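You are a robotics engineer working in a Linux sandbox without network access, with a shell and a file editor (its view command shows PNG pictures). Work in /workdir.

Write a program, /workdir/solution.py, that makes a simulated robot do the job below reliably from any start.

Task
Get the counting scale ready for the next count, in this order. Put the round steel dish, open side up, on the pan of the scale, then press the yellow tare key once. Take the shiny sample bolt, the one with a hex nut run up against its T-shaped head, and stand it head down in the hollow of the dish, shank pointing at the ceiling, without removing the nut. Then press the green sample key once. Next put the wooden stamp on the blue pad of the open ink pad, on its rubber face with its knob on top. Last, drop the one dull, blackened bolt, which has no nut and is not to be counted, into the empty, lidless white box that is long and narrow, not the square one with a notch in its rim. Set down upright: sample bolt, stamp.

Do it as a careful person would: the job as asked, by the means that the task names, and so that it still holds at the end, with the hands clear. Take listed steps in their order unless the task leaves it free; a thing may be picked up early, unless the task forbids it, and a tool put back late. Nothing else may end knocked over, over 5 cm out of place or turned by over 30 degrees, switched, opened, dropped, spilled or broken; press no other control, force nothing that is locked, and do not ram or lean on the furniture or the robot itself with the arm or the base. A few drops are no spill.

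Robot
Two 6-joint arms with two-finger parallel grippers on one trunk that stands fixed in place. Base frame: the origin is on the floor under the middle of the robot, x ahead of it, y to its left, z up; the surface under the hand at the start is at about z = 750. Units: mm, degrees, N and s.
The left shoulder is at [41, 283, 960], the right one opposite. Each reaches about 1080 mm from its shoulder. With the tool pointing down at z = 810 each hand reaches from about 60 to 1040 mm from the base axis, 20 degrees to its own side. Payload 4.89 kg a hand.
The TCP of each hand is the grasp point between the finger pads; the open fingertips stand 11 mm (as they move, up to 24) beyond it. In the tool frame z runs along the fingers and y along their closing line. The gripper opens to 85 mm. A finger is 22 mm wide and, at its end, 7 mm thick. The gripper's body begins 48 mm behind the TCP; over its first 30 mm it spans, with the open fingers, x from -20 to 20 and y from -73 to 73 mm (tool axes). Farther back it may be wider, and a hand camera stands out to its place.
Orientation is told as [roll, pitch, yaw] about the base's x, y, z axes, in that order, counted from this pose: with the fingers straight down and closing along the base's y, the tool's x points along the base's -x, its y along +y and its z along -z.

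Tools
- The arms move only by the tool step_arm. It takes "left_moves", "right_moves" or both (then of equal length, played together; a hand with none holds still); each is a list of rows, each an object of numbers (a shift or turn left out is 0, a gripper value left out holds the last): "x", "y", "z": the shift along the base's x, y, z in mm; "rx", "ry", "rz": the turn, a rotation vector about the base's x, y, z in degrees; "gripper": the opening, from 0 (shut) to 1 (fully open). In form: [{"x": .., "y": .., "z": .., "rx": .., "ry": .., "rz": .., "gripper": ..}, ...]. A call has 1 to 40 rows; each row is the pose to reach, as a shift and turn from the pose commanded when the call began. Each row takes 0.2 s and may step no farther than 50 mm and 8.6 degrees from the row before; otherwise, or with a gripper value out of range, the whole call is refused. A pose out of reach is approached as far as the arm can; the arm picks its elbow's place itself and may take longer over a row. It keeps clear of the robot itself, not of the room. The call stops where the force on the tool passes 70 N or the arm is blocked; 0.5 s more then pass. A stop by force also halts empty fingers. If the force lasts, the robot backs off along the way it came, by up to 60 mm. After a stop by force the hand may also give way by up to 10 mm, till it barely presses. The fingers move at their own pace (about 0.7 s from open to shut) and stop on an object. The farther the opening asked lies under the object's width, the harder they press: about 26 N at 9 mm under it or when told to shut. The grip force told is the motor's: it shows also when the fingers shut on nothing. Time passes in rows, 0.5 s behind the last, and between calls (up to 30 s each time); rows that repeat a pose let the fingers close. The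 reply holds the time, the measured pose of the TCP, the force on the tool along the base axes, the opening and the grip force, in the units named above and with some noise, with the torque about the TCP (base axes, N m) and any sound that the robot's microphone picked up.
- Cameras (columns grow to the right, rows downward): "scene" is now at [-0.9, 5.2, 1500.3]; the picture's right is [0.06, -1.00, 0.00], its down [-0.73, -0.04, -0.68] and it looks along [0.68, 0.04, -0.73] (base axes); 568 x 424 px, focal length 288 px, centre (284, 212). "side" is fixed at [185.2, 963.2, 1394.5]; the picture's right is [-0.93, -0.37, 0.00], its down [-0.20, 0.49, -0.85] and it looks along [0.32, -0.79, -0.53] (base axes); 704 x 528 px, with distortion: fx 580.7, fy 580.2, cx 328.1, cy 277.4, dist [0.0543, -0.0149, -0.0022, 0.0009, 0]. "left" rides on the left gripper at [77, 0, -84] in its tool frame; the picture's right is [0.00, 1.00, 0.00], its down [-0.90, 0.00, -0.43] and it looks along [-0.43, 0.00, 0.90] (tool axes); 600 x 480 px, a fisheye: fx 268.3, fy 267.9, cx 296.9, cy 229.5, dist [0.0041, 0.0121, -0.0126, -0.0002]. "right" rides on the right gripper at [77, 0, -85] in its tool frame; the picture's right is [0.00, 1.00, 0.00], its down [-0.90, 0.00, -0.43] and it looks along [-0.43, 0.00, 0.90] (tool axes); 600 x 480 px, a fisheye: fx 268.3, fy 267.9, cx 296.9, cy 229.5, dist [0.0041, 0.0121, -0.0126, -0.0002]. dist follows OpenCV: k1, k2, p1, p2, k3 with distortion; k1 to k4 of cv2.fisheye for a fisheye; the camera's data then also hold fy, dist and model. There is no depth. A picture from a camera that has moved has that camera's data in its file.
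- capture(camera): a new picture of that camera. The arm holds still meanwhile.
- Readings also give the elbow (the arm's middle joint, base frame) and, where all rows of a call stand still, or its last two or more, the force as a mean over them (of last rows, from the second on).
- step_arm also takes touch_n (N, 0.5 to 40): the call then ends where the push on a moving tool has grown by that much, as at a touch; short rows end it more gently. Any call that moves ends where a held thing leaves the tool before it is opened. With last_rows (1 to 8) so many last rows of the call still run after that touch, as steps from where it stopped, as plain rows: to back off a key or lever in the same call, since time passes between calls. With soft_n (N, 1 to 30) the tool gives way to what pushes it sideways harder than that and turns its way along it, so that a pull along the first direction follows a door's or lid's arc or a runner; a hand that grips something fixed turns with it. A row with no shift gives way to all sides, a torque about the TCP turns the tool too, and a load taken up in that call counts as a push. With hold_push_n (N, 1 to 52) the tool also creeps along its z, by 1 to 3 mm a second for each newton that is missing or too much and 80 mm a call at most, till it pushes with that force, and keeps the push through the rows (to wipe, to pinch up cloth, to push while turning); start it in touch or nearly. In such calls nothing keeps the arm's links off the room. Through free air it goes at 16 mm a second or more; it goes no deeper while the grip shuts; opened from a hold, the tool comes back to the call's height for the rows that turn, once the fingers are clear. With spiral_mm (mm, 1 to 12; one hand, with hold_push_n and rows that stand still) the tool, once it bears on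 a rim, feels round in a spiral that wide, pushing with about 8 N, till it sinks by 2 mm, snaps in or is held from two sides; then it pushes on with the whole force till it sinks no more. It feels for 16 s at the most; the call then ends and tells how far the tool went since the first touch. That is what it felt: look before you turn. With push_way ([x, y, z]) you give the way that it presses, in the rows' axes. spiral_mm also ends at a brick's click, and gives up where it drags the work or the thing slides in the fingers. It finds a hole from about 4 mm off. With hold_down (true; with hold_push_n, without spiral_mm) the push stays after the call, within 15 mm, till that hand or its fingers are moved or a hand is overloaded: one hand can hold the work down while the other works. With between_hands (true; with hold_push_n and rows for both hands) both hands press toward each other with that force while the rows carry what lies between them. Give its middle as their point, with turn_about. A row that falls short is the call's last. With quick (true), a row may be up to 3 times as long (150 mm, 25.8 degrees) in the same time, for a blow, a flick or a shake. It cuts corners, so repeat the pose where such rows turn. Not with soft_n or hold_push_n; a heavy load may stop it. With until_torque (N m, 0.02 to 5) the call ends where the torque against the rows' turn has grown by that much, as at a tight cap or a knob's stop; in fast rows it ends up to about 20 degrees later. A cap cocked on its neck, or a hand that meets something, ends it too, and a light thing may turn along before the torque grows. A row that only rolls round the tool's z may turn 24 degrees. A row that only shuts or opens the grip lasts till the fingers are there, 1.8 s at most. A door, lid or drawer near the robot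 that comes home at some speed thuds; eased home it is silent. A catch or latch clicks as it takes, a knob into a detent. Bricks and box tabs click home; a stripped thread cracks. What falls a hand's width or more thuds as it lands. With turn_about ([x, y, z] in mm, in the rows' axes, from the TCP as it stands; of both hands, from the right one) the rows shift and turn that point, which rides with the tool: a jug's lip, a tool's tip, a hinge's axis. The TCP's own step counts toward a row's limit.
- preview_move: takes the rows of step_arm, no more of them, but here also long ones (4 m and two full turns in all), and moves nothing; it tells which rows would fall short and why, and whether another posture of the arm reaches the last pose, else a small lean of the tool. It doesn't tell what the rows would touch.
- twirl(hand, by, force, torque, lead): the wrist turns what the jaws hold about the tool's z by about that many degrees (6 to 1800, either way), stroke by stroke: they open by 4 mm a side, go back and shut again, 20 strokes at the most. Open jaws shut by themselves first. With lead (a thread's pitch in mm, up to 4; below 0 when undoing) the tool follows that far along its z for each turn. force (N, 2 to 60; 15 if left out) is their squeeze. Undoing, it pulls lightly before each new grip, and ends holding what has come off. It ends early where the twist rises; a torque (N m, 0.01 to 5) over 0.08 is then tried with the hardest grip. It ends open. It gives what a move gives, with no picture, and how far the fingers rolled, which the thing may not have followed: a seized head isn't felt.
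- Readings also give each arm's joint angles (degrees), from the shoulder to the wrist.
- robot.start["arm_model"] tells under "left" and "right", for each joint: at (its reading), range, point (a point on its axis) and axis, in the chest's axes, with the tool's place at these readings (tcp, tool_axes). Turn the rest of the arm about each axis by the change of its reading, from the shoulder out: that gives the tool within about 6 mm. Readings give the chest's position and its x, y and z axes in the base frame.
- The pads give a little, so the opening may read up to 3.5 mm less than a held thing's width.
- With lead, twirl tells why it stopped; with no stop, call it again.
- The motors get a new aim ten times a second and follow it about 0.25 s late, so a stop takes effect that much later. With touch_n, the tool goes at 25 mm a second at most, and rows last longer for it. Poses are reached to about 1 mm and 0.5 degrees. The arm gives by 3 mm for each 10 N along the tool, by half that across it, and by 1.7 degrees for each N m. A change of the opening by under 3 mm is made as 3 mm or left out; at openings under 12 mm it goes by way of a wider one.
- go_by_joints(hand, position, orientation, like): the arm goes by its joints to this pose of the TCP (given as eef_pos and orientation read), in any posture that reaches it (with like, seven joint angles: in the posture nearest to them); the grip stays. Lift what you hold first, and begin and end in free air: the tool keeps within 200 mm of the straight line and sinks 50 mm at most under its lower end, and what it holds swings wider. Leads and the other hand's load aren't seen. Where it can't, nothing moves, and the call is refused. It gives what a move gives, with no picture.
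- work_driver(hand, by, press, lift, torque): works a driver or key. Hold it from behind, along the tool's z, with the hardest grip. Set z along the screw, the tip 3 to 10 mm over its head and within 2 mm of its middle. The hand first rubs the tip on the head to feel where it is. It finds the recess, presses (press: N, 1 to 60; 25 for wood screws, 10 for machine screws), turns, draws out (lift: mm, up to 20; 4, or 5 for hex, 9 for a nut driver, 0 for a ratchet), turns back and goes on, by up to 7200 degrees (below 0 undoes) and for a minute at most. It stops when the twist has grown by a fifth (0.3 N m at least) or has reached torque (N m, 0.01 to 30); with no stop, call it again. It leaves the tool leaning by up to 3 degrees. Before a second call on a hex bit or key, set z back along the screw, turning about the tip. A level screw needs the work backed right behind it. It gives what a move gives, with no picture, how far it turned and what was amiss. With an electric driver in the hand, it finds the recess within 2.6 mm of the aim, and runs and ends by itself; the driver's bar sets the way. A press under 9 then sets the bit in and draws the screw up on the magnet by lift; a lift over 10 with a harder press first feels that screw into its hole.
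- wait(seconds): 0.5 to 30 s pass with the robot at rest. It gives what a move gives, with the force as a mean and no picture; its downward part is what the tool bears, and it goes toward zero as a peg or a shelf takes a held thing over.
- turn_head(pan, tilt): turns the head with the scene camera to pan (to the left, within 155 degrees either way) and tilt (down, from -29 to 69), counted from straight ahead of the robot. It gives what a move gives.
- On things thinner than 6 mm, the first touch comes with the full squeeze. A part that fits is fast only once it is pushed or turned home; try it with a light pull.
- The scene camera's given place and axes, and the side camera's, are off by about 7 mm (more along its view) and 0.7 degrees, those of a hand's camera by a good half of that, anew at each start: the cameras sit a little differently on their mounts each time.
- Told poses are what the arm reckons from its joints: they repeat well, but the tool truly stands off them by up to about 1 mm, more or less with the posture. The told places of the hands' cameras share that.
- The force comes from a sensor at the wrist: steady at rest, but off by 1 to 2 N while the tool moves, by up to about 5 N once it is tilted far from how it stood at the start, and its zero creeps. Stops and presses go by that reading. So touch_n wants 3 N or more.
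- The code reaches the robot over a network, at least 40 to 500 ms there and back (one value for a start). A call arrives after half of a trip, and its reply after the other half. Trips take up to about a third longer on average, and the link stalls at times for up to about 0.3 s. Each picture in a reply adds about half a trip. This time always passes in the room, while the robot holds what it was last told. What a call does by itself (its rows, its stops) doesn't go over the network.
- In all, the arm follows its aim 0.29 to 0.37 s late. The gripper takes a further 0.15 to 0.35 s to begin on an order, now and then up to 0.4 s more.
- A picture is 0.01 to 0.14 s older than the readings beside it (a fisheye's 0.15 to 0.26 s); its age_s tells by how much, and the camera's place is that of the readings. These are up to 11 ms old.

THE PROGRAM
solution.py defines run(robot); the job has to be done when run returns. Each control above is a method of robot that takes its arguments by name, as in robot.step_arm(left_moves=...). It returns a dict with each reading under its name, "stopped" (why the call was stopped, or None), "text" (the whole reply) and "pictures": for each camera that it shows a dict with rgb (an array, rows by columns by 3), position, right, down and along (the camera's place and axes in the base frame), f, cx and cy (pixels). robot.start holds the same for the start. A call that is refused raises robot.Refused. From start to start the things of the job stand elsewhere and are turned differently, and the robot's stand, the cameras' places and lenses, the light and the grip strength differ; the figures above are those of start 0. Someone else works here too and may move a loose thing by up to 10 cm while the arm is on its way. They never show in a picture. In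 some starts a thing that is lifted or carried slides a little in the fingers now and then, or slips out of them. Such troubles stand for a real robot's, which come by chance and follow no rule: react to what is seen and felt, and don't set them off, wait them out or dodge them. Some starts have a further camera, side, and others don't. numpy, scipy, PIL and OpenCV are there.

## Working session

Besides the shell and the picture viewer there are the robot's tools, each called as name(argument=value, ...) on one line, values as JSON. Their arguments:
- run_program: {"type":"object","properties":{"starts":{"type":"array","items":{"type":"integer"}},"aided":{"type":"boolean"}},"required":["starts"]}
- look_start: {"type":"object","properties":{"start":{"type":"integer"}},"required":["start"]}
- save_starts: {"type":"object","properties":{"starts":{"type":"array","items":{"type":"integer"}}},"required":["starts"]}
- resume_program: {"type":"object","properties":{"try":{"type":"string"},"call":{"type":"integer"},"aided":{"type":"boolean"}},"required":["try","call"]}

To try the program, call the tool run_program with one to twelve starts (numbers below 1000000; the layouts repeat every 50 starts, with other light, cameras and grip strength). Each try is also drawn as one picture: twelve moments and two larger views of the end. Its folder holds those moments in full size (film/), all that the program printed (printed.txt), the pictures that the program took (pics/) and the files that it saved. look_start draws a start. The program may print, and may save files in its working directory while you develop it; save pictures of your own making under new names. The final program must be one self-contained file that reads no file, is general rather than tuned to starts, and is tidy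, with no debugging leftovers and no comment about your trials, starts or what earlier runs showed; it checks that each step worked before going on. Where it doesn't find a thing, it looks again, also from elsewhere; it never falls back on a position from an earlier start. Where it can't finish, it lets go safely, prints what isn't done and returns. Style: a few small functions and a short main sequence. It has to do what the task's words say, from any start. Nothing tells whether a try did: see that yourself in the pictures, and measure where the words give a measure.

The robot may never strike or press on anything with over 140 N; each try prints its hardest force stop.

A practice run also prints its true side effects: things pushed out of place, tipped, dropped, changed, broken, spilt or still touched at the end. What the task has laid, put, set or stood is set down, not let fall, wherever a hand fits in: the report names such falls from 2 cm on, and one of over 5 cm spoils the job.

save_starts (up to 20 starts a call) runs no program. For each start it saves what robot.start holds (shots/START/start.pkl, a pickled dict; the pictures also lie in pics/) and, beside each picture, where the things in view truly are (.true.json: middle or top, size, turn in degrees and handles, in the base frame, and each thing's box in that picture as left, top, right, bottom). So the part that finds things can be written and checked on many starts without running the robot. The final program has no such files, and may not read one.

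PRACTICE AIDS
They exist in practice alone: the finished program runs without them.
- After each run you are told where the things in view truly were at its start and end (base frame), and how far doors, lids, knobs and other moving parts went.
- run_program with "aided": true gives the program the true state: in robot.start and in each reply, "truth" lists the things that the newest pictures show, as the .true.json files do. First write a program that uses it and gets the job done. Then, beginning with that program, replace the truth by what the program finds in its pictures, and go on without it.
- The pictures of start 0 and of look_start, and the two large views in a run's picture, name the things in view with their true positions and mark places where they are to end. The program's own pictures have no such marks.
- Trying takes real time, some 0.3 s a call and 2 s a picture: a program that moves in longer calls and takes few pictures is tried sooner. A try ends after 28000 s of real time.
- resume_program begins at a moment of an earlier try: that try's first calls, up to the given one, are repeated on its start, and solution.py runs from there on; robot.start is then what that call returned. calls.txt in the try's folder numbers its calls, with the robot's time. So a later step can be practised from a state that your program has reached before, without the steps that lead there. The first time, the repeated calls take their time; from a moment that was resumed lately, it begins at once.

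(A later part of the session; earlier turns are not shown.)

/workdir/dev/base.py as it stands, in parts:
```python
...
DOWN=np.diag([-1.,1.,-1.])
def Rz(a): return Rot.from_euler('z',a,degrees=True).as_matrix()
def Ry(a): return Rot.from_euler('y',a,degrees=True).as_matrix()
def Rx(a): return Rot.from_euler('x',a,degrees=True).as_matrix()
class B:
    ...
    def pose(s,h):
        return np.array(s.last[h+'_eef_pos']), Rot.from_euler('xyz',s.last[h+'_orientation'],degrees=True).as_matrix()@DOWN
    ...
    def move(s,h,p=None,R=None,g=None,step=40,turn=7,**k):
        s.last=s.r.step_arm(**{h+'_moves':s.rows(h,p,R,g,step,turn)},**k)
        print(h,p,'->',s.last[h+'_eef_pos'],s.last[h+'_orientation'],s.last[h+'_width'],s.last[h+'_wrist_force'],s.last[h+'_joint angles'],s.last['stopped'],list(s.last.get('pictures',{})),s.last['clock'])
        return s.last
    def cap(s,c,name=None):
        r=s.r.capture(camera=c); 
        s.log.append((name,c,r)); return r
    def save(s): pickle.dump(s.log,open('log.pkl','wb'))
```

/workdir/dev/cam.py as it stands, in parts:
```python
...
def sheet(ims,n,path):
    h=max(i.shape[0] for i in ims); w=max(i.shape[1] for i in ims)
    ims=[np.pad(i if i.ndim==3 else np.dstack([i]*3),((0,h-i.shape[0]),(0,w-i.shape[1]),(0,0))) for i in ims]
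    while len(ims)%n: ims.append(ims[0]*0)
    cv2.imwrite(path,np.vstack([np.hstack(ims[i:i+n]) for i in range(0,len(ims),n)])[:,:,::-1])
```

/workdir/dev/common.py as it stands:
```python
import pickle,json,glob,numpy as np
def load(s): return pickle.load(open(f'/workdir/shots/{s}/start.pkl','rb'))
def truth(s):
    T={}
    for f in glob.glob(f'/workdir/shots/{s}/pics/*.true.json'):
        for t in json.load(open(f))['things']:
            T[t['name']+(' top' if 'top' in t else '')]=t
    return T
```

View /workdir/dev/m0.png

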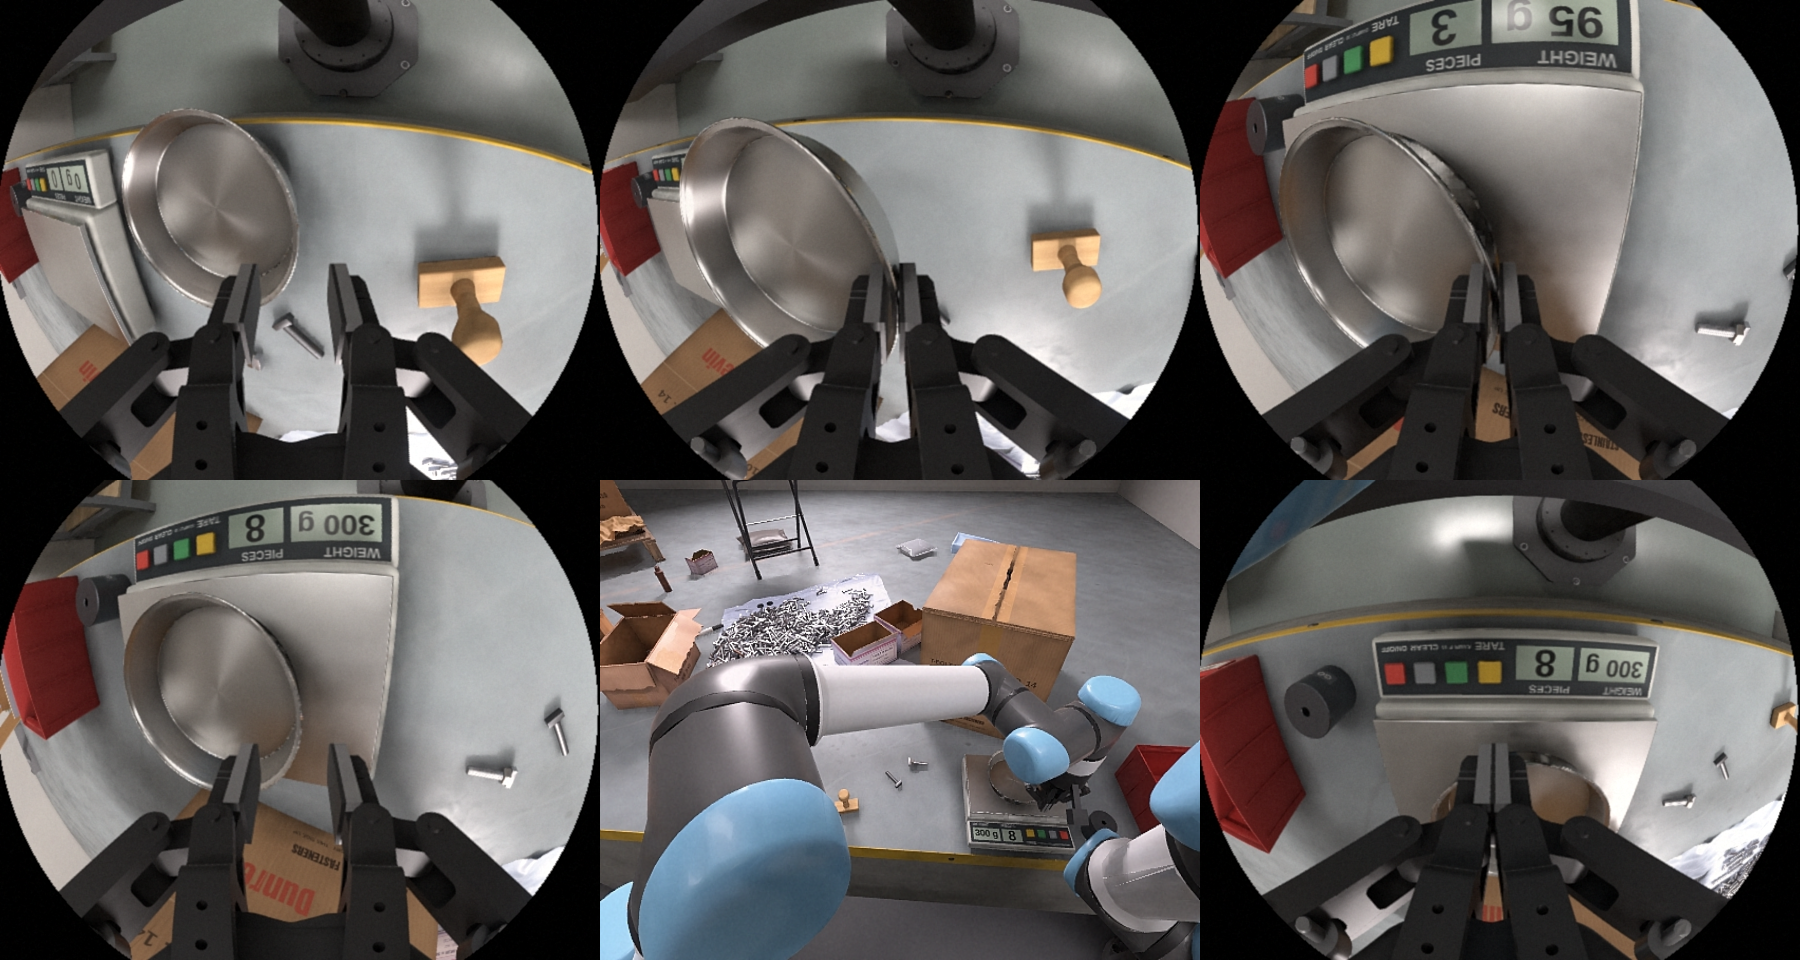

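```bash
cd /workdir; cat dev/base.py > solution.py; cat >> solution.py <<'E'
def run(robot):
    b=B(robot); L='left'; Rt='right'
    T={}
    def upd(r):
        for t in r.get('truth',[]): T[t['name']+(' top' if 'top' in t else '')]=t
    def show(*ns,cams=('left',)):
        for c in cams: upd(b.cap(c))
        for n in ns: print('   T',n,{k:v for k,v in T[n].items() if k in('centre','yaw','tilt','foot_top_z','now')})
    def grip(g):
        b.last=robot.step_arm(left_moves=[{'gripper':g}]); print('grip',b.last['left_width'],b.last['left_finger_force'],b.last['left_wrist_force'])
    def wait():
        b.last=robot.wait(seconds=1); print('wait',b.last['left_wrist_force'],b.last['left_ft_torque'],b.last['left_width'])
    upd(robot.start)
    PARK=[420,-560,1150]
    b.move('right',PARK,DOWN,g=0)
    d=np.array(T['steel parts dish']['centre']); pan=np.array(T['scale pan top']['top'])
    R=Rx(-20)@DOWN; z=R[:,2]
    g=np.array([d[0],d[1]+73,792])-1*z
    b.move(L,g-z*60+[0,0,60],R,g=0.35); b.move(L,g-z*30,R)
    b.move(L,g,R,step=5,touch_n=5); grip(0)
    b.move(L,g+[0,0,110],R,step=15)
    p=np.array([pan[0],pan[1]+73,854])-z
    b.move(L,p+[0,0,48],R,step=25); show('steel parts dish')
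    b.move(L,p+[0,0,10],R,step=10)
    b.move(L,p+[0,0,-8],R,step=2,touch_n=4)
    grip(0.35); b.move(L,p-z*60,R,step=15)
    b.move(L,[450,150,1000],DOWN)
    k=np.array(T['tare key']['handles'][0])
    b.move(Rt,k+[0,0,130],DOWN,g=0); show('tare key',cams=[Rt])
    b.move(Rt,k+[0,0,27],DOWN)
    for i in range(12):
        b.last=robot.step_arm(right_moves=[{'z':-1.}]*3)
        r=b.cap('right'); upd(r)
        print(b.last['right_eef_pos'],b.last['right_wrist_force'],T['tare key']['now'],b.last['text'].split('head pan')[1].split('\n')[1:])
        if b.last['right_wrist_force'][2]>15: break
    b.move(Rt,k+[0,0,130],DOWN); show('tare key',cams=[Rt])
    b.move(Rt,PARK,DOWN)
    # bolt
    c=np.array(T['sample bolt']['centre']); e=57
    R=Rx(90-e)@Rz(-90)@DOWN; z=R[:,2]; x=R[:,0]
    gp=c+[0,-10,0]; gp[2]=756.5
    low=24*z-11*x
    tcp=gp-17*z; tcp[2]=751.5-low[2]
    b.move(L,tcp+[0,0,150],R,g=0.35); show()
    b.move(L,tcp+[0,0,50],R); show()
    b.move(L,tcp+[0,0,8],R,step=10); show()
    b.move(L,tcp+[0,0,-5],R,step=1,touch_n=4); print('expected',tcp-[0,0,1.5])
    tcp=b.pose(L)[0]+[0,0,1.5]
    b.move(L,tcp,R); grip(0); show('sample bolt')
    b.move(L,tcp+[0,0,150],R,step=15); show('sample bolt')
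    R2=Rx(-95)@R
    head=Rx(-95)@(np.array([c[0],c[1]+28.5,759.5])-tcp)
    dish=np.array(T['steel parts dish']['centre']); floor=np.array([dish[0],dish[1],826])
    t2=floor-head
    b.move(L,[t2[0],t2[1],980],R2,step=25,turn=5); show('sample bolt',cams=[L,'side'])
    b.move(L,t2+[0,0,8],R2,step=10); show('sample bolt',cams=[L,'side','scene'])
    b.move(L,t2+[0,0,-6],R2,step=1,touch_n=3); print('expected',t2); wait(); show('sample bolt')
    grip(0.35); show('sample bolt')
    b.move(L,b.pose(L)[0]+[0,0,60],R2,step=10); show('sample bolt')
    b.move(L,[450,150,1000],DOWN)
    k=np.array(T['sample key']['handles'][0])
    b.move(Rt,floor+[77,0,130],DOWN); show('sample bolt',cams=[Rt])
    b.move(Rt,k+[0,0,130],DOWN); b.move(Rt,k+[0,0,30],DOWN)
    r=b.move(Rt,k+[0,0,12],DOWN,step=1,touch_n=10); print(r['text'].split('head pan')[1])
    b.move(Rt,k+[0,0,130],DOWN); show('sample bolt',cams=[Rt])
    b.save()
E
```

```text
(no output)
```

run_program(starts=[0], aided=true)

```text
start 0: the program ran to its end; ended at 114 s after 75 calls; force stops 0; side effects: none; picture: runs/006_start0/film.png
truly, at the start (base frame, mm): steel parts dish middle [341.0, 7.0, 771.0], turned -87.0 degrees; scale pan top [435.0, -250.0, 812.0], turned -90.0 degrees; tare key middle [321.0, -274.0, 789.0], slid to -0.0 (shut 0.0, open 2.0); sample bolt middle [520.0, 2.0, 757.0], turned 90.0 degrees; dish top [341.0, 7.0, 764.0], turned -87.0 degrees; sample key middle [321.0, -300.0, 789.0], slid to -0.0 (shut 0.0, open 2.0); rubber stamp middle [374.0, 190.0, 789.0], turned 103.0 degrees; ink pad top [390.0, 431.0, 764.0], turned 36.0 degrees; blackened t-bolt middle [466.0, 73.0, 755.0], turned 46.0 degrees; oblong lidless box middle [987.0, 226.0, 800.0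], turned -139.0 degrees; shipping carton near flap middle [742.0, -190.0, 1113.0], turned to -0.0 degrees (shut 0.0, open 150.0); shipping carton right flap middle [858.0, -324.0, 1119.0], turned to -0.0 degrees (shut 0.0, open 150.0); shipping carton left flap middle [915.0, -149.0, 1119.0], turned to -0.0 degrees (shut 0.0, open 150.0); shipping carton middle [886.0, -237.0, 933.0], turned -108.0 degrees; scale pan middle [435.0, -250.0, 808.0], turned -90.0 degrees; counting scale middle [405.0, -250.0, 777.0], turned -90.0 degrees
truly, at the end (base frame, mm): steel parts dish middle [436.0, -249.0, 833.0], turned -87.0 degrees; scale pan top [436.0, -250.0, 812.0], turned -90.0 degrees; tare key middle [321.0, -274.0, 789.0], slid to -0.0 (shut 0.0, open 2.0); sample bolt middle [436.0, -248.0, 854.0], turned -90.0 degrees; dish top [436.0, -249.0, 826.0], turned -87.0 degrees; sample key middle [321.0, -300.0, 789.0], slid to -0.0 (shut 0.0, open 2.0); rubber stamp middle [374.0, 190.0, 789.0], turned 103.0 degrees; ink pad top [390.0, 431.0, 764.0], turned 36.0 degrees; blackened t-bolt middle [466.0, 73.0, 755.0], turned 46.0 degrees; oblong lidless box middle [987.0, 226.0, 800.0], turned -139.0 degrees; clear key middle [321.0, -327.0, 789.0], slid to -0.0 (shut 0.0, open 2.0); power key middle [321.0, -353.0, 789.0], slid to -0.0 (shut 0.0, open 2.0); hex nut middle [436.0, -248.0, 837.0], turned -90.0 degrees; scale pan middle [436.0, -250.0, 808.0], turned -90.0 degrees; counting scale middle [405.0, -250.0, 777.0], turned -90.0 degrees; bore gauge middle [350.0, -450.0, 778.0], turned -90.0 degrees
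truly, parts that move: tare key slides from 0 (shut) to 2 (open) mm: -0 at the start, -0 to 2 on the way, -0 at the end; sample key slides from 0 (shut) to 2 (open) mm: -0 at the start, -0 to 1.7 on the way, -0 at the end; shipping carton near flap turns from 0 (shut) to 150 (open) degrees: -0 at the start, -0 to -0 on the way, -0 at the end; shipping carton right flap turns from 0 (shut) to 150 (open) degrees: -0 at the start, -0 to -0 on the way, -0 at the end; shipping carton left flap turns from 0 (shut) to 150 (open) degrees: -0 at the start, -0 to -0 on the way, -0 at the end; part-filled box left dust flap turns from 0 (shut) to 120 (open) degrees: 120 at the start, 120 to 120 on the way, 120 at the end; part-filled box lid turns from 0 (shut) to 112 (open) degrees: 112 at the start, 112 to 112 on the way, 112 at the end; power key slides from 0 (shut) to 2 (open) mm: -0 at the start, -0 to -0 on the way, -0 at the end
T sample bolt {'centre': [437.0, -248.0, 863.0], 'yaw': -90.0, 'tilt': 0, 'foot_top_z': [834.0, 891.0]}
left [ 436.4        -227.10168987  866.06673435] -> [437.0, -227.0, 871.4] [-0.3, -62.1, -89.6] 9.9 [-4.5, -2.9, -0.7] [35.5, 45.8, 0.0, 105.9, 199.3, 44.0, -33.1] stopped in row 12 (left hand): the force on the tool changed by as much as was asked; the commanded pose now lies on the row's line, as far along as the tool got [] 90.5
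expected [ 436.4        -227.10168987  872.06673435]
wait [-4.6, -2.6, -0.8] [0.02, -0.39, 0.47] 9.9
   T sample bolt {'centre': [437.0, -248.0, 854.0], 'yaw': -89.0, 'tilt': 0, 'foot_top_z': [826.0, 883.0]}
grip 29.5 0.0 [-4.4, -2.5, -1.6]
   T sample bolt {'centre': [436.0, -248.0, 854.0], 'yaw': -90.0, 'tilt': 0, 'foot_top_z': [826.0, 883.0]}
left [ 436.  -226.8  931.7] -> [436.2, -226.8, 931.7] [-0.3, -62.0, -89.6] 29.5 [-4.8, -2.7, -2.4] [35.5, 38.6, 0.0, 106.4, 192.5, 44.1, -33.1] None [] 96.9
   T sample bolt {'centre': [436.0, -248.0, 854.0], 'yaw': -90.0, 'tilt': 0, 'foot_top_z': [826.0, 883.0]}
left [450, 150, 1000] -> [449.4, 150.6, 999.6] [-0.3, 0.1, -0.3] 29.5 [-0.2, 0.1, 0.1] [18.1, -1.5, 0.0, 112.9, 111.4, 89.7, 17.8] None [] 101.3
right [ 513. -249.  956.] -> [512.6, -248.9, 955.7] [-0.2, 0.0, 0.0] 0.0 [0.0, 0.2, 0.4] [4.7, 2.8, 0.0, 115.7, 118.4, 90.2, 4.7] None [] 104.3
   T sample bolt {'centre': [436.0, -248.0, 854.0], 'yaw': -90.0, 'tilt': 0, 'foot_top_z': [826.0, 883.0]}
right [ 321. -300.  922.] -> [321.7, -300.0, 921.7] [0.3, -0.1, 0.0] 0.0 [0.4, 0.5, -0.1] [-3.4, -27.8, 0.0, 143.9, 116.2, 89.7, -3.4] None [] 106.8
right [ 321. -300.  822.] -> [320.1, -300.0, 822.8] [0.2, 0.1, 0.0] 0.0 [-0.8, 0.3, 0.6] [-3.3, -11.5, 0.0, 154.1, 142.4, 89.8, -3.3] None [] 108.5
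right [ 321. -300.  804.] -> [321.2, -300.0, 813.6] [-0.3, 0.1, 0.0] 0.0 [-0.1, 0.1, 2.3] [-2.8, -8.8, 0.0, 154.6, 145.8, 90.3, -2.9] stopped in row 15 (right hand): the force on the tool changed by as much as was asked; the commanded pose now lies on the row's line, as far along as the tool got [] 112.2
, tilt: [3.5, 47.0]
heard: click
stopped in row 15 (right hand): the force on the tool changed by as much as was asked; the commanded pose now lies on the row's line, as far along as the tool got
right [ 321. -300.  922.] -> [321.4, -299.9, 921.5] [0.2, 0.0, 0.0] 0.0 [-0.2, 0.3, 0.7] [-3.3, -27.8, 0.0, 143.9, 116.1, 89.8, -3.4] None [] 113.7
   T sample bolt {'centre': [436.0, -248.0, 854.0], 'yaw': -90.0, 'tilt': 0, 'foot_top_z': [826.0, 883.0]}
```

```bash
cd /workdir/dev; sed -n 9,52p ../runs/006_start0/printed.txt | cut -c1-190 | grep -v '^$'; python3 - <<'E'
import pickle
from cam import *
L=pickle.load(open('/workdir/runs/006_start0/log.pkl','rb'))
print([(i,c) for i,(n,c,r) in enumerate(L)])
ims=[cv2.resize(r['pictures'][c]['rgb'],(450,360),interpolation=cv2.INTER_AREA) for n,c,r in L]
n=len(ims)
sheet([ims[i] for i in (n-14,n-13,n-12,n-11,n-10,n-8,n-7,n-6,n-4,n-3,n-2,n-1)],4,'m0.png')
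E
```

```text
left [ 435.         -176.65797986  864.93969262] -> [434.4, -176.4, 865.1] [-20.1, -0.2, 0.0] 5.2 [-1.0, -0.5, -2.7] [41.8, 31.8, 0.0, 98.4, 144.1, 75.3, 43.5] None [] 18.8
left [ 435.         -176.65797986  846.93969262] -> [434.9, -176.6, 855.2] [-20.1, 0.2, 0.0] 5.2 [-1.5, -1.1, -1.9] [41.7, 32.7, 0.0, 98.5, 144.8, 75.0, 43.4] stopped in row 8 (left hand): t
grip 30.0 0.0 [-1.8, -0.1, -0.1]
left [ 435.         -156.13677126  911.32124987] -> [434.9, -156.3, 911.0] [-20.1, 0.2, 0.0] 30.0 [-1.5, -0.5, -1.1] [40.2, 26.2, 0.0, 99.0, 138.4, 74.7, 42.0] None [] 24.4
left [450, 150, 1000] -> [450.3, 150.1, 999.9] [-0.1, 0.1, 0.0] 30.0 [0.1, 0.0, 0.4] [18.2, -1.3, 0.0, 112.7, 111.4, 89.9, 18.2] None [] 26.9
right [ 321. -274.  922.] -> [320.4, -273.3, 922.0] [-0.2, 0.0, 0.0] 0.0 [-0.4, 0.1, 0.4] [2.9, -25.1, 0.0, 142.6, 117.4, 90.2, 2.9] None [] 29.8
   T tare key {'centre': [321.0, -274.0, 789.0], 'now': -0.0}
right [ 321. -274.  819.] -> [321.4, -274.4, 819.1] [0.0, 0.0, 0.0] 0.0 [-0.3, 0.7, 0.7] [2.5, -8.0, 0.0, 152.6, 144.6, 90.0, 2.4] None [] 31.7
[321.4, -274.8, 817.9] [-0.7, -0.1, 0.3] -0.0 []
[321.3, -274.6, 817.0] [-0.5, -0.3, 0.8] -0.0 []
[321.5, -274.5, 816.0] [0.0, 0.2, 0.5] -0.0 []
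[321.5, -274.6, 815.2] [-0.1, 0.6, 1.2] -0.0 []
[321.5, -274.6, 814.8] [-0.1, 0.3, 2.0] 0.5 []
[321.2, -274.6, 814.2] [-0.2, 0.4, 3.0] 1.1 []
[321.4, -274.6, 813.2] [-0.9, 0.1, 4.0] 2.0 ['heard: click']
[321.4, -274.6, 813.1] [-1.7, -0.1, 6.7] 2.0 []
[321.4, -274.6, 813.0] [-2.4, -0.3, 9.7] 2.0 []
[321.4, -274.6, 813.0] [-3.2, -0.4, 12.9] 2.0 []
[321.4, -274.6, 812.9] [-4.0, -0.6, 16.2] 2.0 []
right [ 321. -274.  922.] -> [320.6, -274.5, 916.9] [0.0, -0.1, 0.0] 0.0 [-0.7, 0.0, 0.4] [2.5, -24.8, 0.0, 143.3, 118.6, 90.0, 2.5] None [] 54.8
   T tare key {'centre': [321.0, -274.0, 789.0], 'now': -0.0}
right [420, -560, 1150] -> [420.3, -559.4, 1150.7] [0.2, -0.1, 0.1] 0.0 [-0.5, 0.4, 0.4] [-41.6, -17.6, 0.0, 103.6, 85.9, 89.8, -41.6] None [] 58.1
left [520.         -17.2588636  927.61912302] -> [521.1, -16.7, 927.4] [0.2, 32.9, -89.7] 30.0 [2.3, 0.8, 1.7] [40.4, 37.2, 0.0, 72.1, 86.6, 114.5, -44.4] None [] 61.9
left [520.         -17.2588636  827.61912302] -> [519.2, -17.9, 828.1] [0.3, 33.0, -90.1] 30.0 [2.0, 0.6, 2.4] [40.6, 43.0, 0.0, 77.9, 98.2, 114.6, -44.6] None [] 63.8
left [520.         -17.2588636  785.61912302] -> [520.2, -17.1, 786.0] [-0.3, 32.9, -90.0] 30.0 [1.7, 0.4, 1.5] [40.4, 46.3, 0.0, 78.8, 102.1, 114.2, -44.5] None [] 66.3
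left [520.         -17.2588636  772.61912302] -> [520.4, -17.3, 775.8] [0.2, 33.0, -90.1] 30.0 [1.6, 0.5, 2.6] [40.5, 47.0, 0.0, 79.3, 103.7, 114.6, -44.7] stopped in row 13 (left hand): the
expected [520.         -17.2588636  776.11912302]
left [520.4 -17.3 777.3] -> [520.1, -17.1, 777.2] [-0.4, 32.9, -90.0] 30.0 [1.7, 0.8, 2.0] [40.4, 47.0, 0.0, 78.9, 102.8, 114.2, -44.4] None [] 71.3
grip 9.9 26.0 [1.8, 0.7, 1.6]
   T sample bolt {'centre': [520.0, 2.0, 757.0], 'yaw': 90.0, 'tilt': 95, 'foot_top_z': [750.0, 765.0]}
left [520.4 -17.3 927.3] -> [519.9, -16.9, 927.6] [0.3, 33.2, -89.6] 9.9 [1.7, 1.0, 0.8] [40.5, 37.2, 0.0, 72.0, 86.3, 114.6, -44.1] None [] 76.5
   T sample bolt {'centre': [520.0, 2.0, 908.0], 'yaw': 83.0, 'tilt': 96, 'foot_top_z': [900.0, 916.0]}
left [np.float64(436.4), np.float64(-227.10168987062892), 980] -> [436.4, -227.8, 980.2] [0.8, -62.1, -90.6] 9.9 [-4.2, -1.9, -3.1] [35.6, 33.4, 0.0, 105.6, 186.9, 44.3, -33.3] None [] 82.1
   T sample bolt {'centre': [437.0, -249.0, 963.0], 'yaw': -89.0, 'tilt': 1, 'foot_top_z': [934.0, 991.0]}
left [ 436.4        -227.10168987  880.06673435] -> [436.9, -227.0, 880.0] [-0.2, -62.0, -90.2] 9.9 [-4.7, -2.6, -1.5] [35.4, 44.8, 0.0, 105.9, 197.9, 43.6, -33.7] None [] 86.0
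   T sample bolt {'centre': [437.0, -248.0, 863.0], 'yaw': -90.0, 'tilt': 0, 'foot_top_z': [834.0, 891.0]}
left [ 436.4        -227.10168987  866.06673435] -> [437.0, -227.0, 871.4] [-0.3, -62.1, -89.6] 9.9 [-4.5, -2.9, -0.7] [35.5, 45.8, 0.0, 105.9, 199.3, 44.0, -33.1] stopped in row 12 (left ha
expected [ 436.4        -227.10168987  872.06673435]
wait [-4.6, -2.6, -0.8] [0.02, -0.39, 0.47] 9.9
   T sample bolt {'centre': [437.0, -248.0, 854.0], 'yaw': -89.0, 'tilt': 0, 'foot_top_z': [826.0, 883.0]}
grip 29.5 0.0 [-4.4, -2.5, -1.6]
   T sample bolt {'centre': [436.0, -248.0, 854.0], 'yaw': -90.0, 'tilt': 0, 'foot_top_z': [826.0, 883.0]}
left [ 436.  -226.8  931.7] -> [436.2, -226.8, 931.7] [-0.3, -62.0, -89.6] 29.5 [-4.8, -2.7, -2.4] [35.5, 38.6, 0.0, 106.4, 192.5, 44.1, -33.1] None [] 96.9
   T sample bolt {'centre': [436.0, -248.0, 854.0], 'yaw': -90.0, 'tilt': 0, 'foot_top_z': [826.0, 883.0]}
[(0, 'left'), (1, 'right'), (2, 'right'), (3, 'right'), (4, 'right'), (5, 'right'), (6, 'right'), (7, 'right'), (8, 'right'), (9, 'right'), (10, 'right'), (11, 'right'), (12, 'right'), (13, 'right'), (14, 'left'), (15, 'left'), (16, 'left'), (17, 'left'), (18, 'left'), (19, 'left'), (20, 'side'), (21, 'left'), (22, 'side'), (23, 'scene'), (24, 'left'), (25, 'left'), (26, 'left'), (27, 'right'), (28, 'right')]
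```

View /workdir/dev/m0.png

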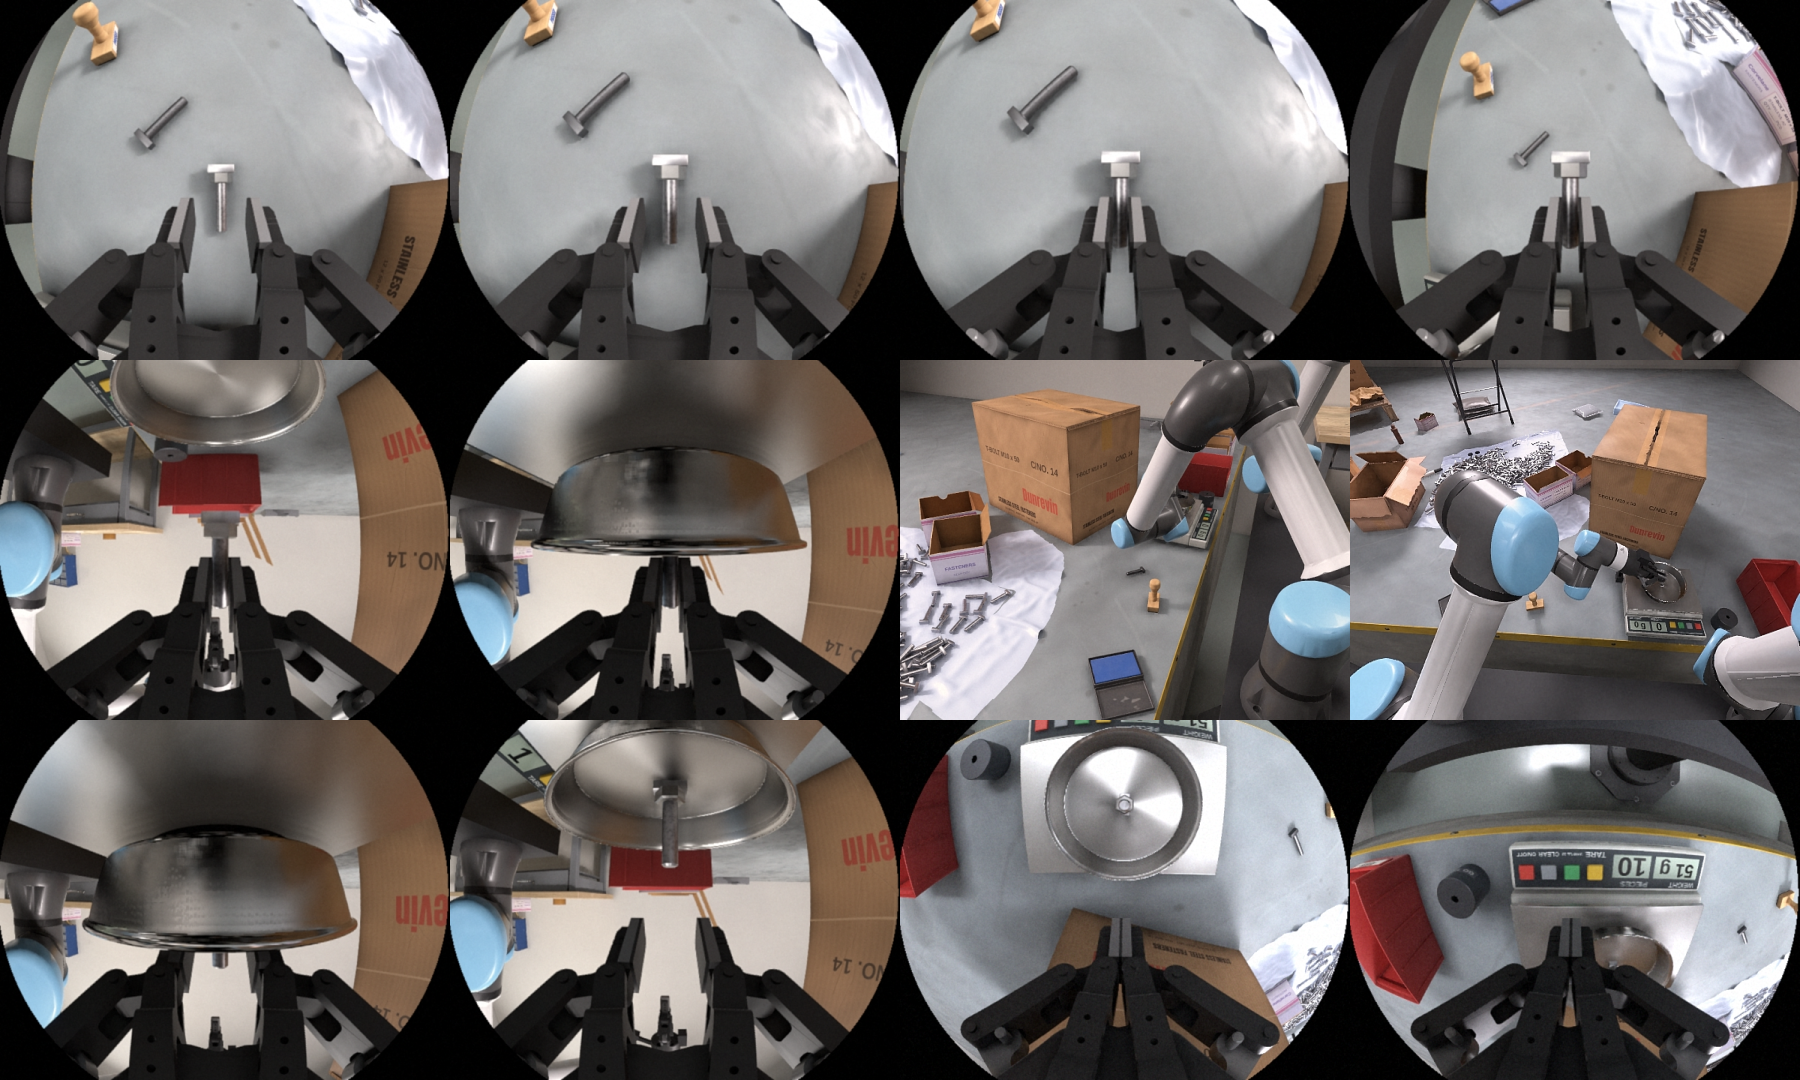

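```bash
cd /workdir/dev; cat > kin.py <<'E'
import numpy as np
from base import *
J=[0,1,3,4,5,6]
def rot(v): return cv2.Rodrigues(np.asarray(v,float))[0]
class Arm:
    def __init__(s,start,h):
        m=start['arm_model'][h]; A=np.array(start['chest axes']).T; o=np.array(start['chest position'])
        s.at=np.array(m['at'])[J]; s.lim=np.array(m['range'])[J]
        s.pt=np.array(m['point'])[J]@A.T+o; s.ax=np.array(m['axis'])[J]@A.T
        s.tcp=A@m['tcp']+o; s.R=A@np.array(m['tool_axes']).T
    def fk(s,q):
        R=np.eye(3); t=np.zeros(3); P=[];X=[]
        for p,a,d in zip(s.pt,s.ax,np.radians(q-s.at)):
            P.append(R@p+t); X.append(R@a)
            Q=rot(a*d); t=t+R@(p-Q@p); R=R@Q
        return R@s.tcp+t,R@s.R,np.array(P),np.array(X)
    def ik(s,q,p,R):
        q=q.copy()
        for i in range(60):
            p0,R0,P,X=s.fk(q)
            e=np.r_[p-p0,300*cv2.Rodrigues(R@R0.T)[0].ravel()]
            if np.linalg.norm(e)<.3: return q
            Jm=np.vstack([np.cross(X,p0-P).T,300*X.T])
            dq=np.degrees(np.linalg.solve(Jm.T@Jm+25*np.eye(6),Jm.T@e))
            q=np.clip(q+dq*min(1,15/np.abs(dq).max()),s.lim[:,0],s.lim[:,1])
        return None
E
python3 - <<'E'
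from kin import *
from common import *
np.set_printoptions(precision=0,suppress=True,linewidth=200)
a=Arm(load(0),'left')
print(a.fk(np.array([35.5,45.8,105.9,199.3,44.0,-33.1]))[0::2])
print(a.fk(np.array([40.5, 47.0, 79.3, 103.7, 114.6, -44.7]))[0::2])
for c in [(987,226),(1037,176),(1037,276)]:
  for z in (790,880,950):
    for back in (0,30):
      p=np.array([c[0],c[1],z])+back*np.array([-.656,.755,0])
      for tilt in range(0,60,5):
        R=Rz(-49)@Ry(-tilt)@DOWN
        q=a.ik(a.at,p,R)
        if q is not None and q[2]>15: break
      for t2 in range(0,60,5):
        R=Rz(-14)@Ry(-t2)@Rz(-35)@DOWN
        q2=a.ik(a.at,p,R)
        if q2 is not None and q2[2]>15: break
      print(c,z,back,tilt,q,t2,q2)
E
```

```text
(array([ 436., -227.,  872.]), array([[  60.,  420.,  960.],
       [ -20.,  308.,  960.],
       [ 304.,  237., 1256.],
       [ 455.,  129.,  911.],
       [ 382.,   26.,  911.],
       [ 436., -102.,  938.]]))
(array([521., -18., 776.]), array([[  60.,  420.,  960.],
       [ -30.,  315.,  960.],
       [ 292.,  213., 1250.],
       [ 532.,    7., 1018.],
       [ 450.,  -89., 1018.],
       [ 520.,  -95.,  895.]]))
(987, 226) 790 0 10 [  2.  77.  18. 102.  83. -47.] 10 [  3.  74.  25. 109.  88. -46.]
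(987, 226) 790 30 5 [  1.  74.  24. 101.  86. -48.] 5 [  2.  73.  27. 104.  89. -47.]
(987, 226) 880 0 15 [  1.  69.  23. 102.  79. -47.] 10 [  3.  72.  16.  98.  88. -46.]
(987, 226) 880 30 10 [  0.  67.  27. 100.  83. -48.] 5 [  2.  71.  18.  93.  89. -47.]
(987, 226) 950 0 20 [ -0.  64.  24. 102.  75. -47.] 15 [  3.  65.  22. 102.  87. -46.]
(987, 226) 950 30 15 [ -1.  62.  28.  99.  79. -49.] 10 [  2.  64.  23.  96.  88. -47.]
(1037, 176) 790 0 30 [  1.  81.  18. 120.  68. -44.] 25 [  5.  80.  21. 125.  86. -43.]
(1037, 176) 790 30 25 [  1.  76.  26. 119.  72. -46.] 20 [  4.  76.  26. 122.  87. -44.]
(1037, 176) 880 0 35 [  0.  73.  24. 122.  64. -43.] 25 [  5.  76.  15. 116.  86. -43.]
(1037, 176) 880 30 25 [  1.  72.  21. 110.  72. -46.] 20 [  4.  72.  21. 112.  87. -44.]
(1037, 176) 950 0 35 [  0.  72.  16. 113.  64. -43.] 30 [  5.  69.  21. 120.  86. -43.]
(1037, 176) 950 30 30 [ -0.  67.  23. 111.  68. -45.] 25 [  4.  66.  26. 116.  86. -44.]
(1037, 276) 790 0 25 [ -4.  79.  19. 114.  70. -51.] 20 [ -1.  77.  23. 119.  85. -49.]
(1037, 276) 790 30 20 [ -5.  75.  25. 112.  74. -52.] 15 [ -2.  75.  26. 115.  86. -50.]
(1037, 276) 880 0 30 [ -5.  72.  23. 114.  66. -50.] 20 [ -1.  74.  16. 110.  85. -49.]
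(1037, 276) 880 30 20 [ -5.  72.  18. 102.  74. -52.] 15 [ -2.  72.  19. 105.  86. -50.]
(1037, 276) 950 0 35 [ -6.  67.  25. 114.  62. -50.] 25 [ -1.  67.  22. 114.  84. -49.]
(1037, 276) 950 30 25 [ -6.  68.  19. 102.  70. -52.] 20 [ -2.  65.  24. 108.  85. -50.]
```

```bash
cd /workdir; cat dev/base.py > solution.py; cat >> solution.py <<'E'
def run(robot):
    b=B(robot); L='left'; Rt='right'
    T={}; held=[None]; P=[]
    def upd(r):
        for t in r.get('truth',[]):
            n=t['name']+(' top' if 'top' in t else ''); c=np.array(t.get('centre',t.get('top')))
            if n in T and n!=held[0] and n in('steel parts dish','sample bolt','rubber stamp','blackened t-bolt','ink pad top','oblong lidless box','counting scale'):
                o=np.array(T[n].get('centre',T[n].get('top')))
                if np.linalg.norm(o-c)>6: P.append(f'MOVED {n} {o} {T[n]["yaw"]} -> {c} {t["yaw"]} tilt {t.get("tilt")} at {b.last["clock"]} hand {b.last["left_eef_pos"]}')
            T[n]=t
    rel=[None]
    def mv(h,*a,**k):
        r=b.move(h,*a,**k); upd(r)
        if r['stopped'] and 'touch_n' not in k or 'heard' in r['text']: P.append(f"stop {r['stopped']} "+r['text'].split('head pan')[1])
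        if held[0]:
            t=T[held[0]]; p,R=b.pose(L); q=R.T@(np.array(t['centre'])-p)
            if rel[0] is None or np.linalg.norm(q-rel[0])>1.8:
                P.append(f"rel {held[0]} {q.round(1)} c {t['centre']} yaw {t['yaw']} tilt {t['tilt']} w {r['left_width']} f {r['left_finger_force']} t {r['clock']}"); rel[0]=q
        return r
    def look(c=L): upd(b.cap(c))
    def grip(g,n=None):
        b.last=robot.step_arm(left_moves=[{'gripper':g}]); upd(b.last); held[0]=n; rel[0]=None
    def hops(p,R,n,**k):
        p0,R0=b.pose(L); w=Rot.from_matrix(R@R0.T).as_rotvec()
        for i in range(1,n+1): mv(L,p0+(np.array(p)-p0)*i/n,Rot.from_rotvec(w*i/n).as_matrix()@R0,**k)
    def chase(n,goto):
        for i in range(3):
            c=np.array(T[n]['centre']); out=goto(c,T[n]['yaw']); look()
            if np.linalg.norm(c-T[n]['centre'])<3: break
        return out
    def key(n):
        mv(L,[450,150,1000],DOWN); k=np.array(T[n]['handles'][0])
        mv(Rt,k+[0,0,130],DOWN,g=0); mv(Rt,k+[0,0,28],DOWN); mv(Rt,k+[0,0,12],DOWN,step=1,touch_n=10); mv(Rt,k+[0,0,130],DOWN); mv(Rt,PARK,DOWN)
    def body():
        pan=np.array(T['scale pan top']['top'])
        R=Rx(-20)@DOWN; z=R[:,2]
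        def go(d,yaw):
            g=np.array([d[0],d[1]+73,792])-1*z; mv(L,g-z*60+[0,0,60],R,g=0.35); mv(L,g-z*35,R); return g
        g=chase('steel parts dish',go)
        mv(L,g,R,step=5,touch_n=5); grip(0,'steel parts dish'); mv(L)
        hops(g+[0,0,90],R,3,step=15)
        p=np.array([pan[0],pan[1]+73,854])-z
        hops(p+[0,0,28],R,4,step=25); look()
        mv(L,p+[0,0,-8],R,step=2,touch_n=4)
        grip(0.35); mv(L,p-z*60,R,step=15)
        key('tare key')
        R=Rx(33)@Rz(-90)@DOWN; z=R[:,2]; x=R[:,0]
        def go(c,yaw):
            gp=c+[0,-10,0]; low=24*z-11*x; tcp=gp-17*z; tcp[2]=751.2-low[2]
            mv(L,tcp+[0,0,150],R,g=0.35); mv(L,tcp+[0,0,20],R,step=20); return tcp
        tcp=chase('sample bolt',go); c=np.array(T['sample bolt']['centre'])
        mv(L,tcp,R,step=2,touch_n=4); grip(0,'sample bolt'); mv(L)
        hops(tcp+[0,0,150],R,3,step=15); look()
        R2=Rx(-95)@R
        head=Rx(-95)@(np.array([c[0],c[1]+28.5,759.5])-tcp)
        dish=np.array(T['steel parts dish']['centre']); t2=np.array([dish[0],dish[1],826])-head
        hops([t2[0],t2[1],950],R2,4,step=25,turn=5); look()
        mv(L,t2+[0,0,15],R2,step=10); mv(L,t2+[0,0,-6],R2,step=1,touch_n=3)
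        grip(0.35); mv(L,b.pose(L)[0]+[0,0,60],R2,step=10); P.append(str(T['sample bolt']))
        key('sample key')
        def fold(a): return (a+90)%180-90
        def go(c,yaw):
            R=Rz(fold(yaw))@DOWN; mv(L,[c[0],c[1],930],R,g=0.6); mv(L,[c[0],c[1],865],R); return c,R
        c,R=chase('rubber stamp',go)
        mv(L,[c[0],c[1],818],R,step=5,touch_n=5); grip(0,'rubber stamp'); mv(L)
        hops([c[0],c[1],870],R,2,step=15); look()
        pad=T['ink pad top']; R=Rz(fold(pad['yaw']))@DOWN
        hops([*pad['top'][:2],870],R,4,step=25); look()
        mv(L,[*pad['top'][:2],825],R,step=2,touch_n=4); grip(0.6); mv(L,[*pad['top'][:2],930],R);P.append(str(T['rubber stamp']))
        def go(c,yaw):
            R=Rz(fold(yaw))@DOWN; mv(L,[c[0],c[1],930],R,g=0.4); mv(L,[c[0],c[1],800],R); return c,R
        c,R=chase('blackened t-bolt',go)
        mv(L,[c[0],c[1],775],R,step=2,touch_n=5); grip(0,'blackened t-bolt'); mv(L)
        hops([c[0],c[1],930],R,3,step=15); look()
        bx=np.array(T['oblong lidless box']['centre'])
        R=Rz(-14)@Ry(-25)@Rz(-35)@DOWN
        hops([bx[0]-20,bx[1]+20,930],R,5,step=30); look()
        mv(L,[bx[0]-10,bx[1]+10,835],R,step=5,touch_n=5); look(); grip(0.4); look(); mv(L,[bx[0]-20,bx[1]+20,930],R); look()
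        mv(L,[600,300,1000],DOWN)
    upd(robot.start); PARK=[420,-560,1150]
    import io,contextlib
    with contextlib.redirect_stdout(io.StringIO()):
        mv('right',[400,-250,1100],DOWN,g=0); look(Rt); mv('right',PARK,DOWN,g=0)
        try: body()
        except Exception as e: P.append(repr(e))
    open('notes.txt','w').write('\n'.join(P)+'\n'); print('done')
    b.save()
E
```

```text
(no output)
```

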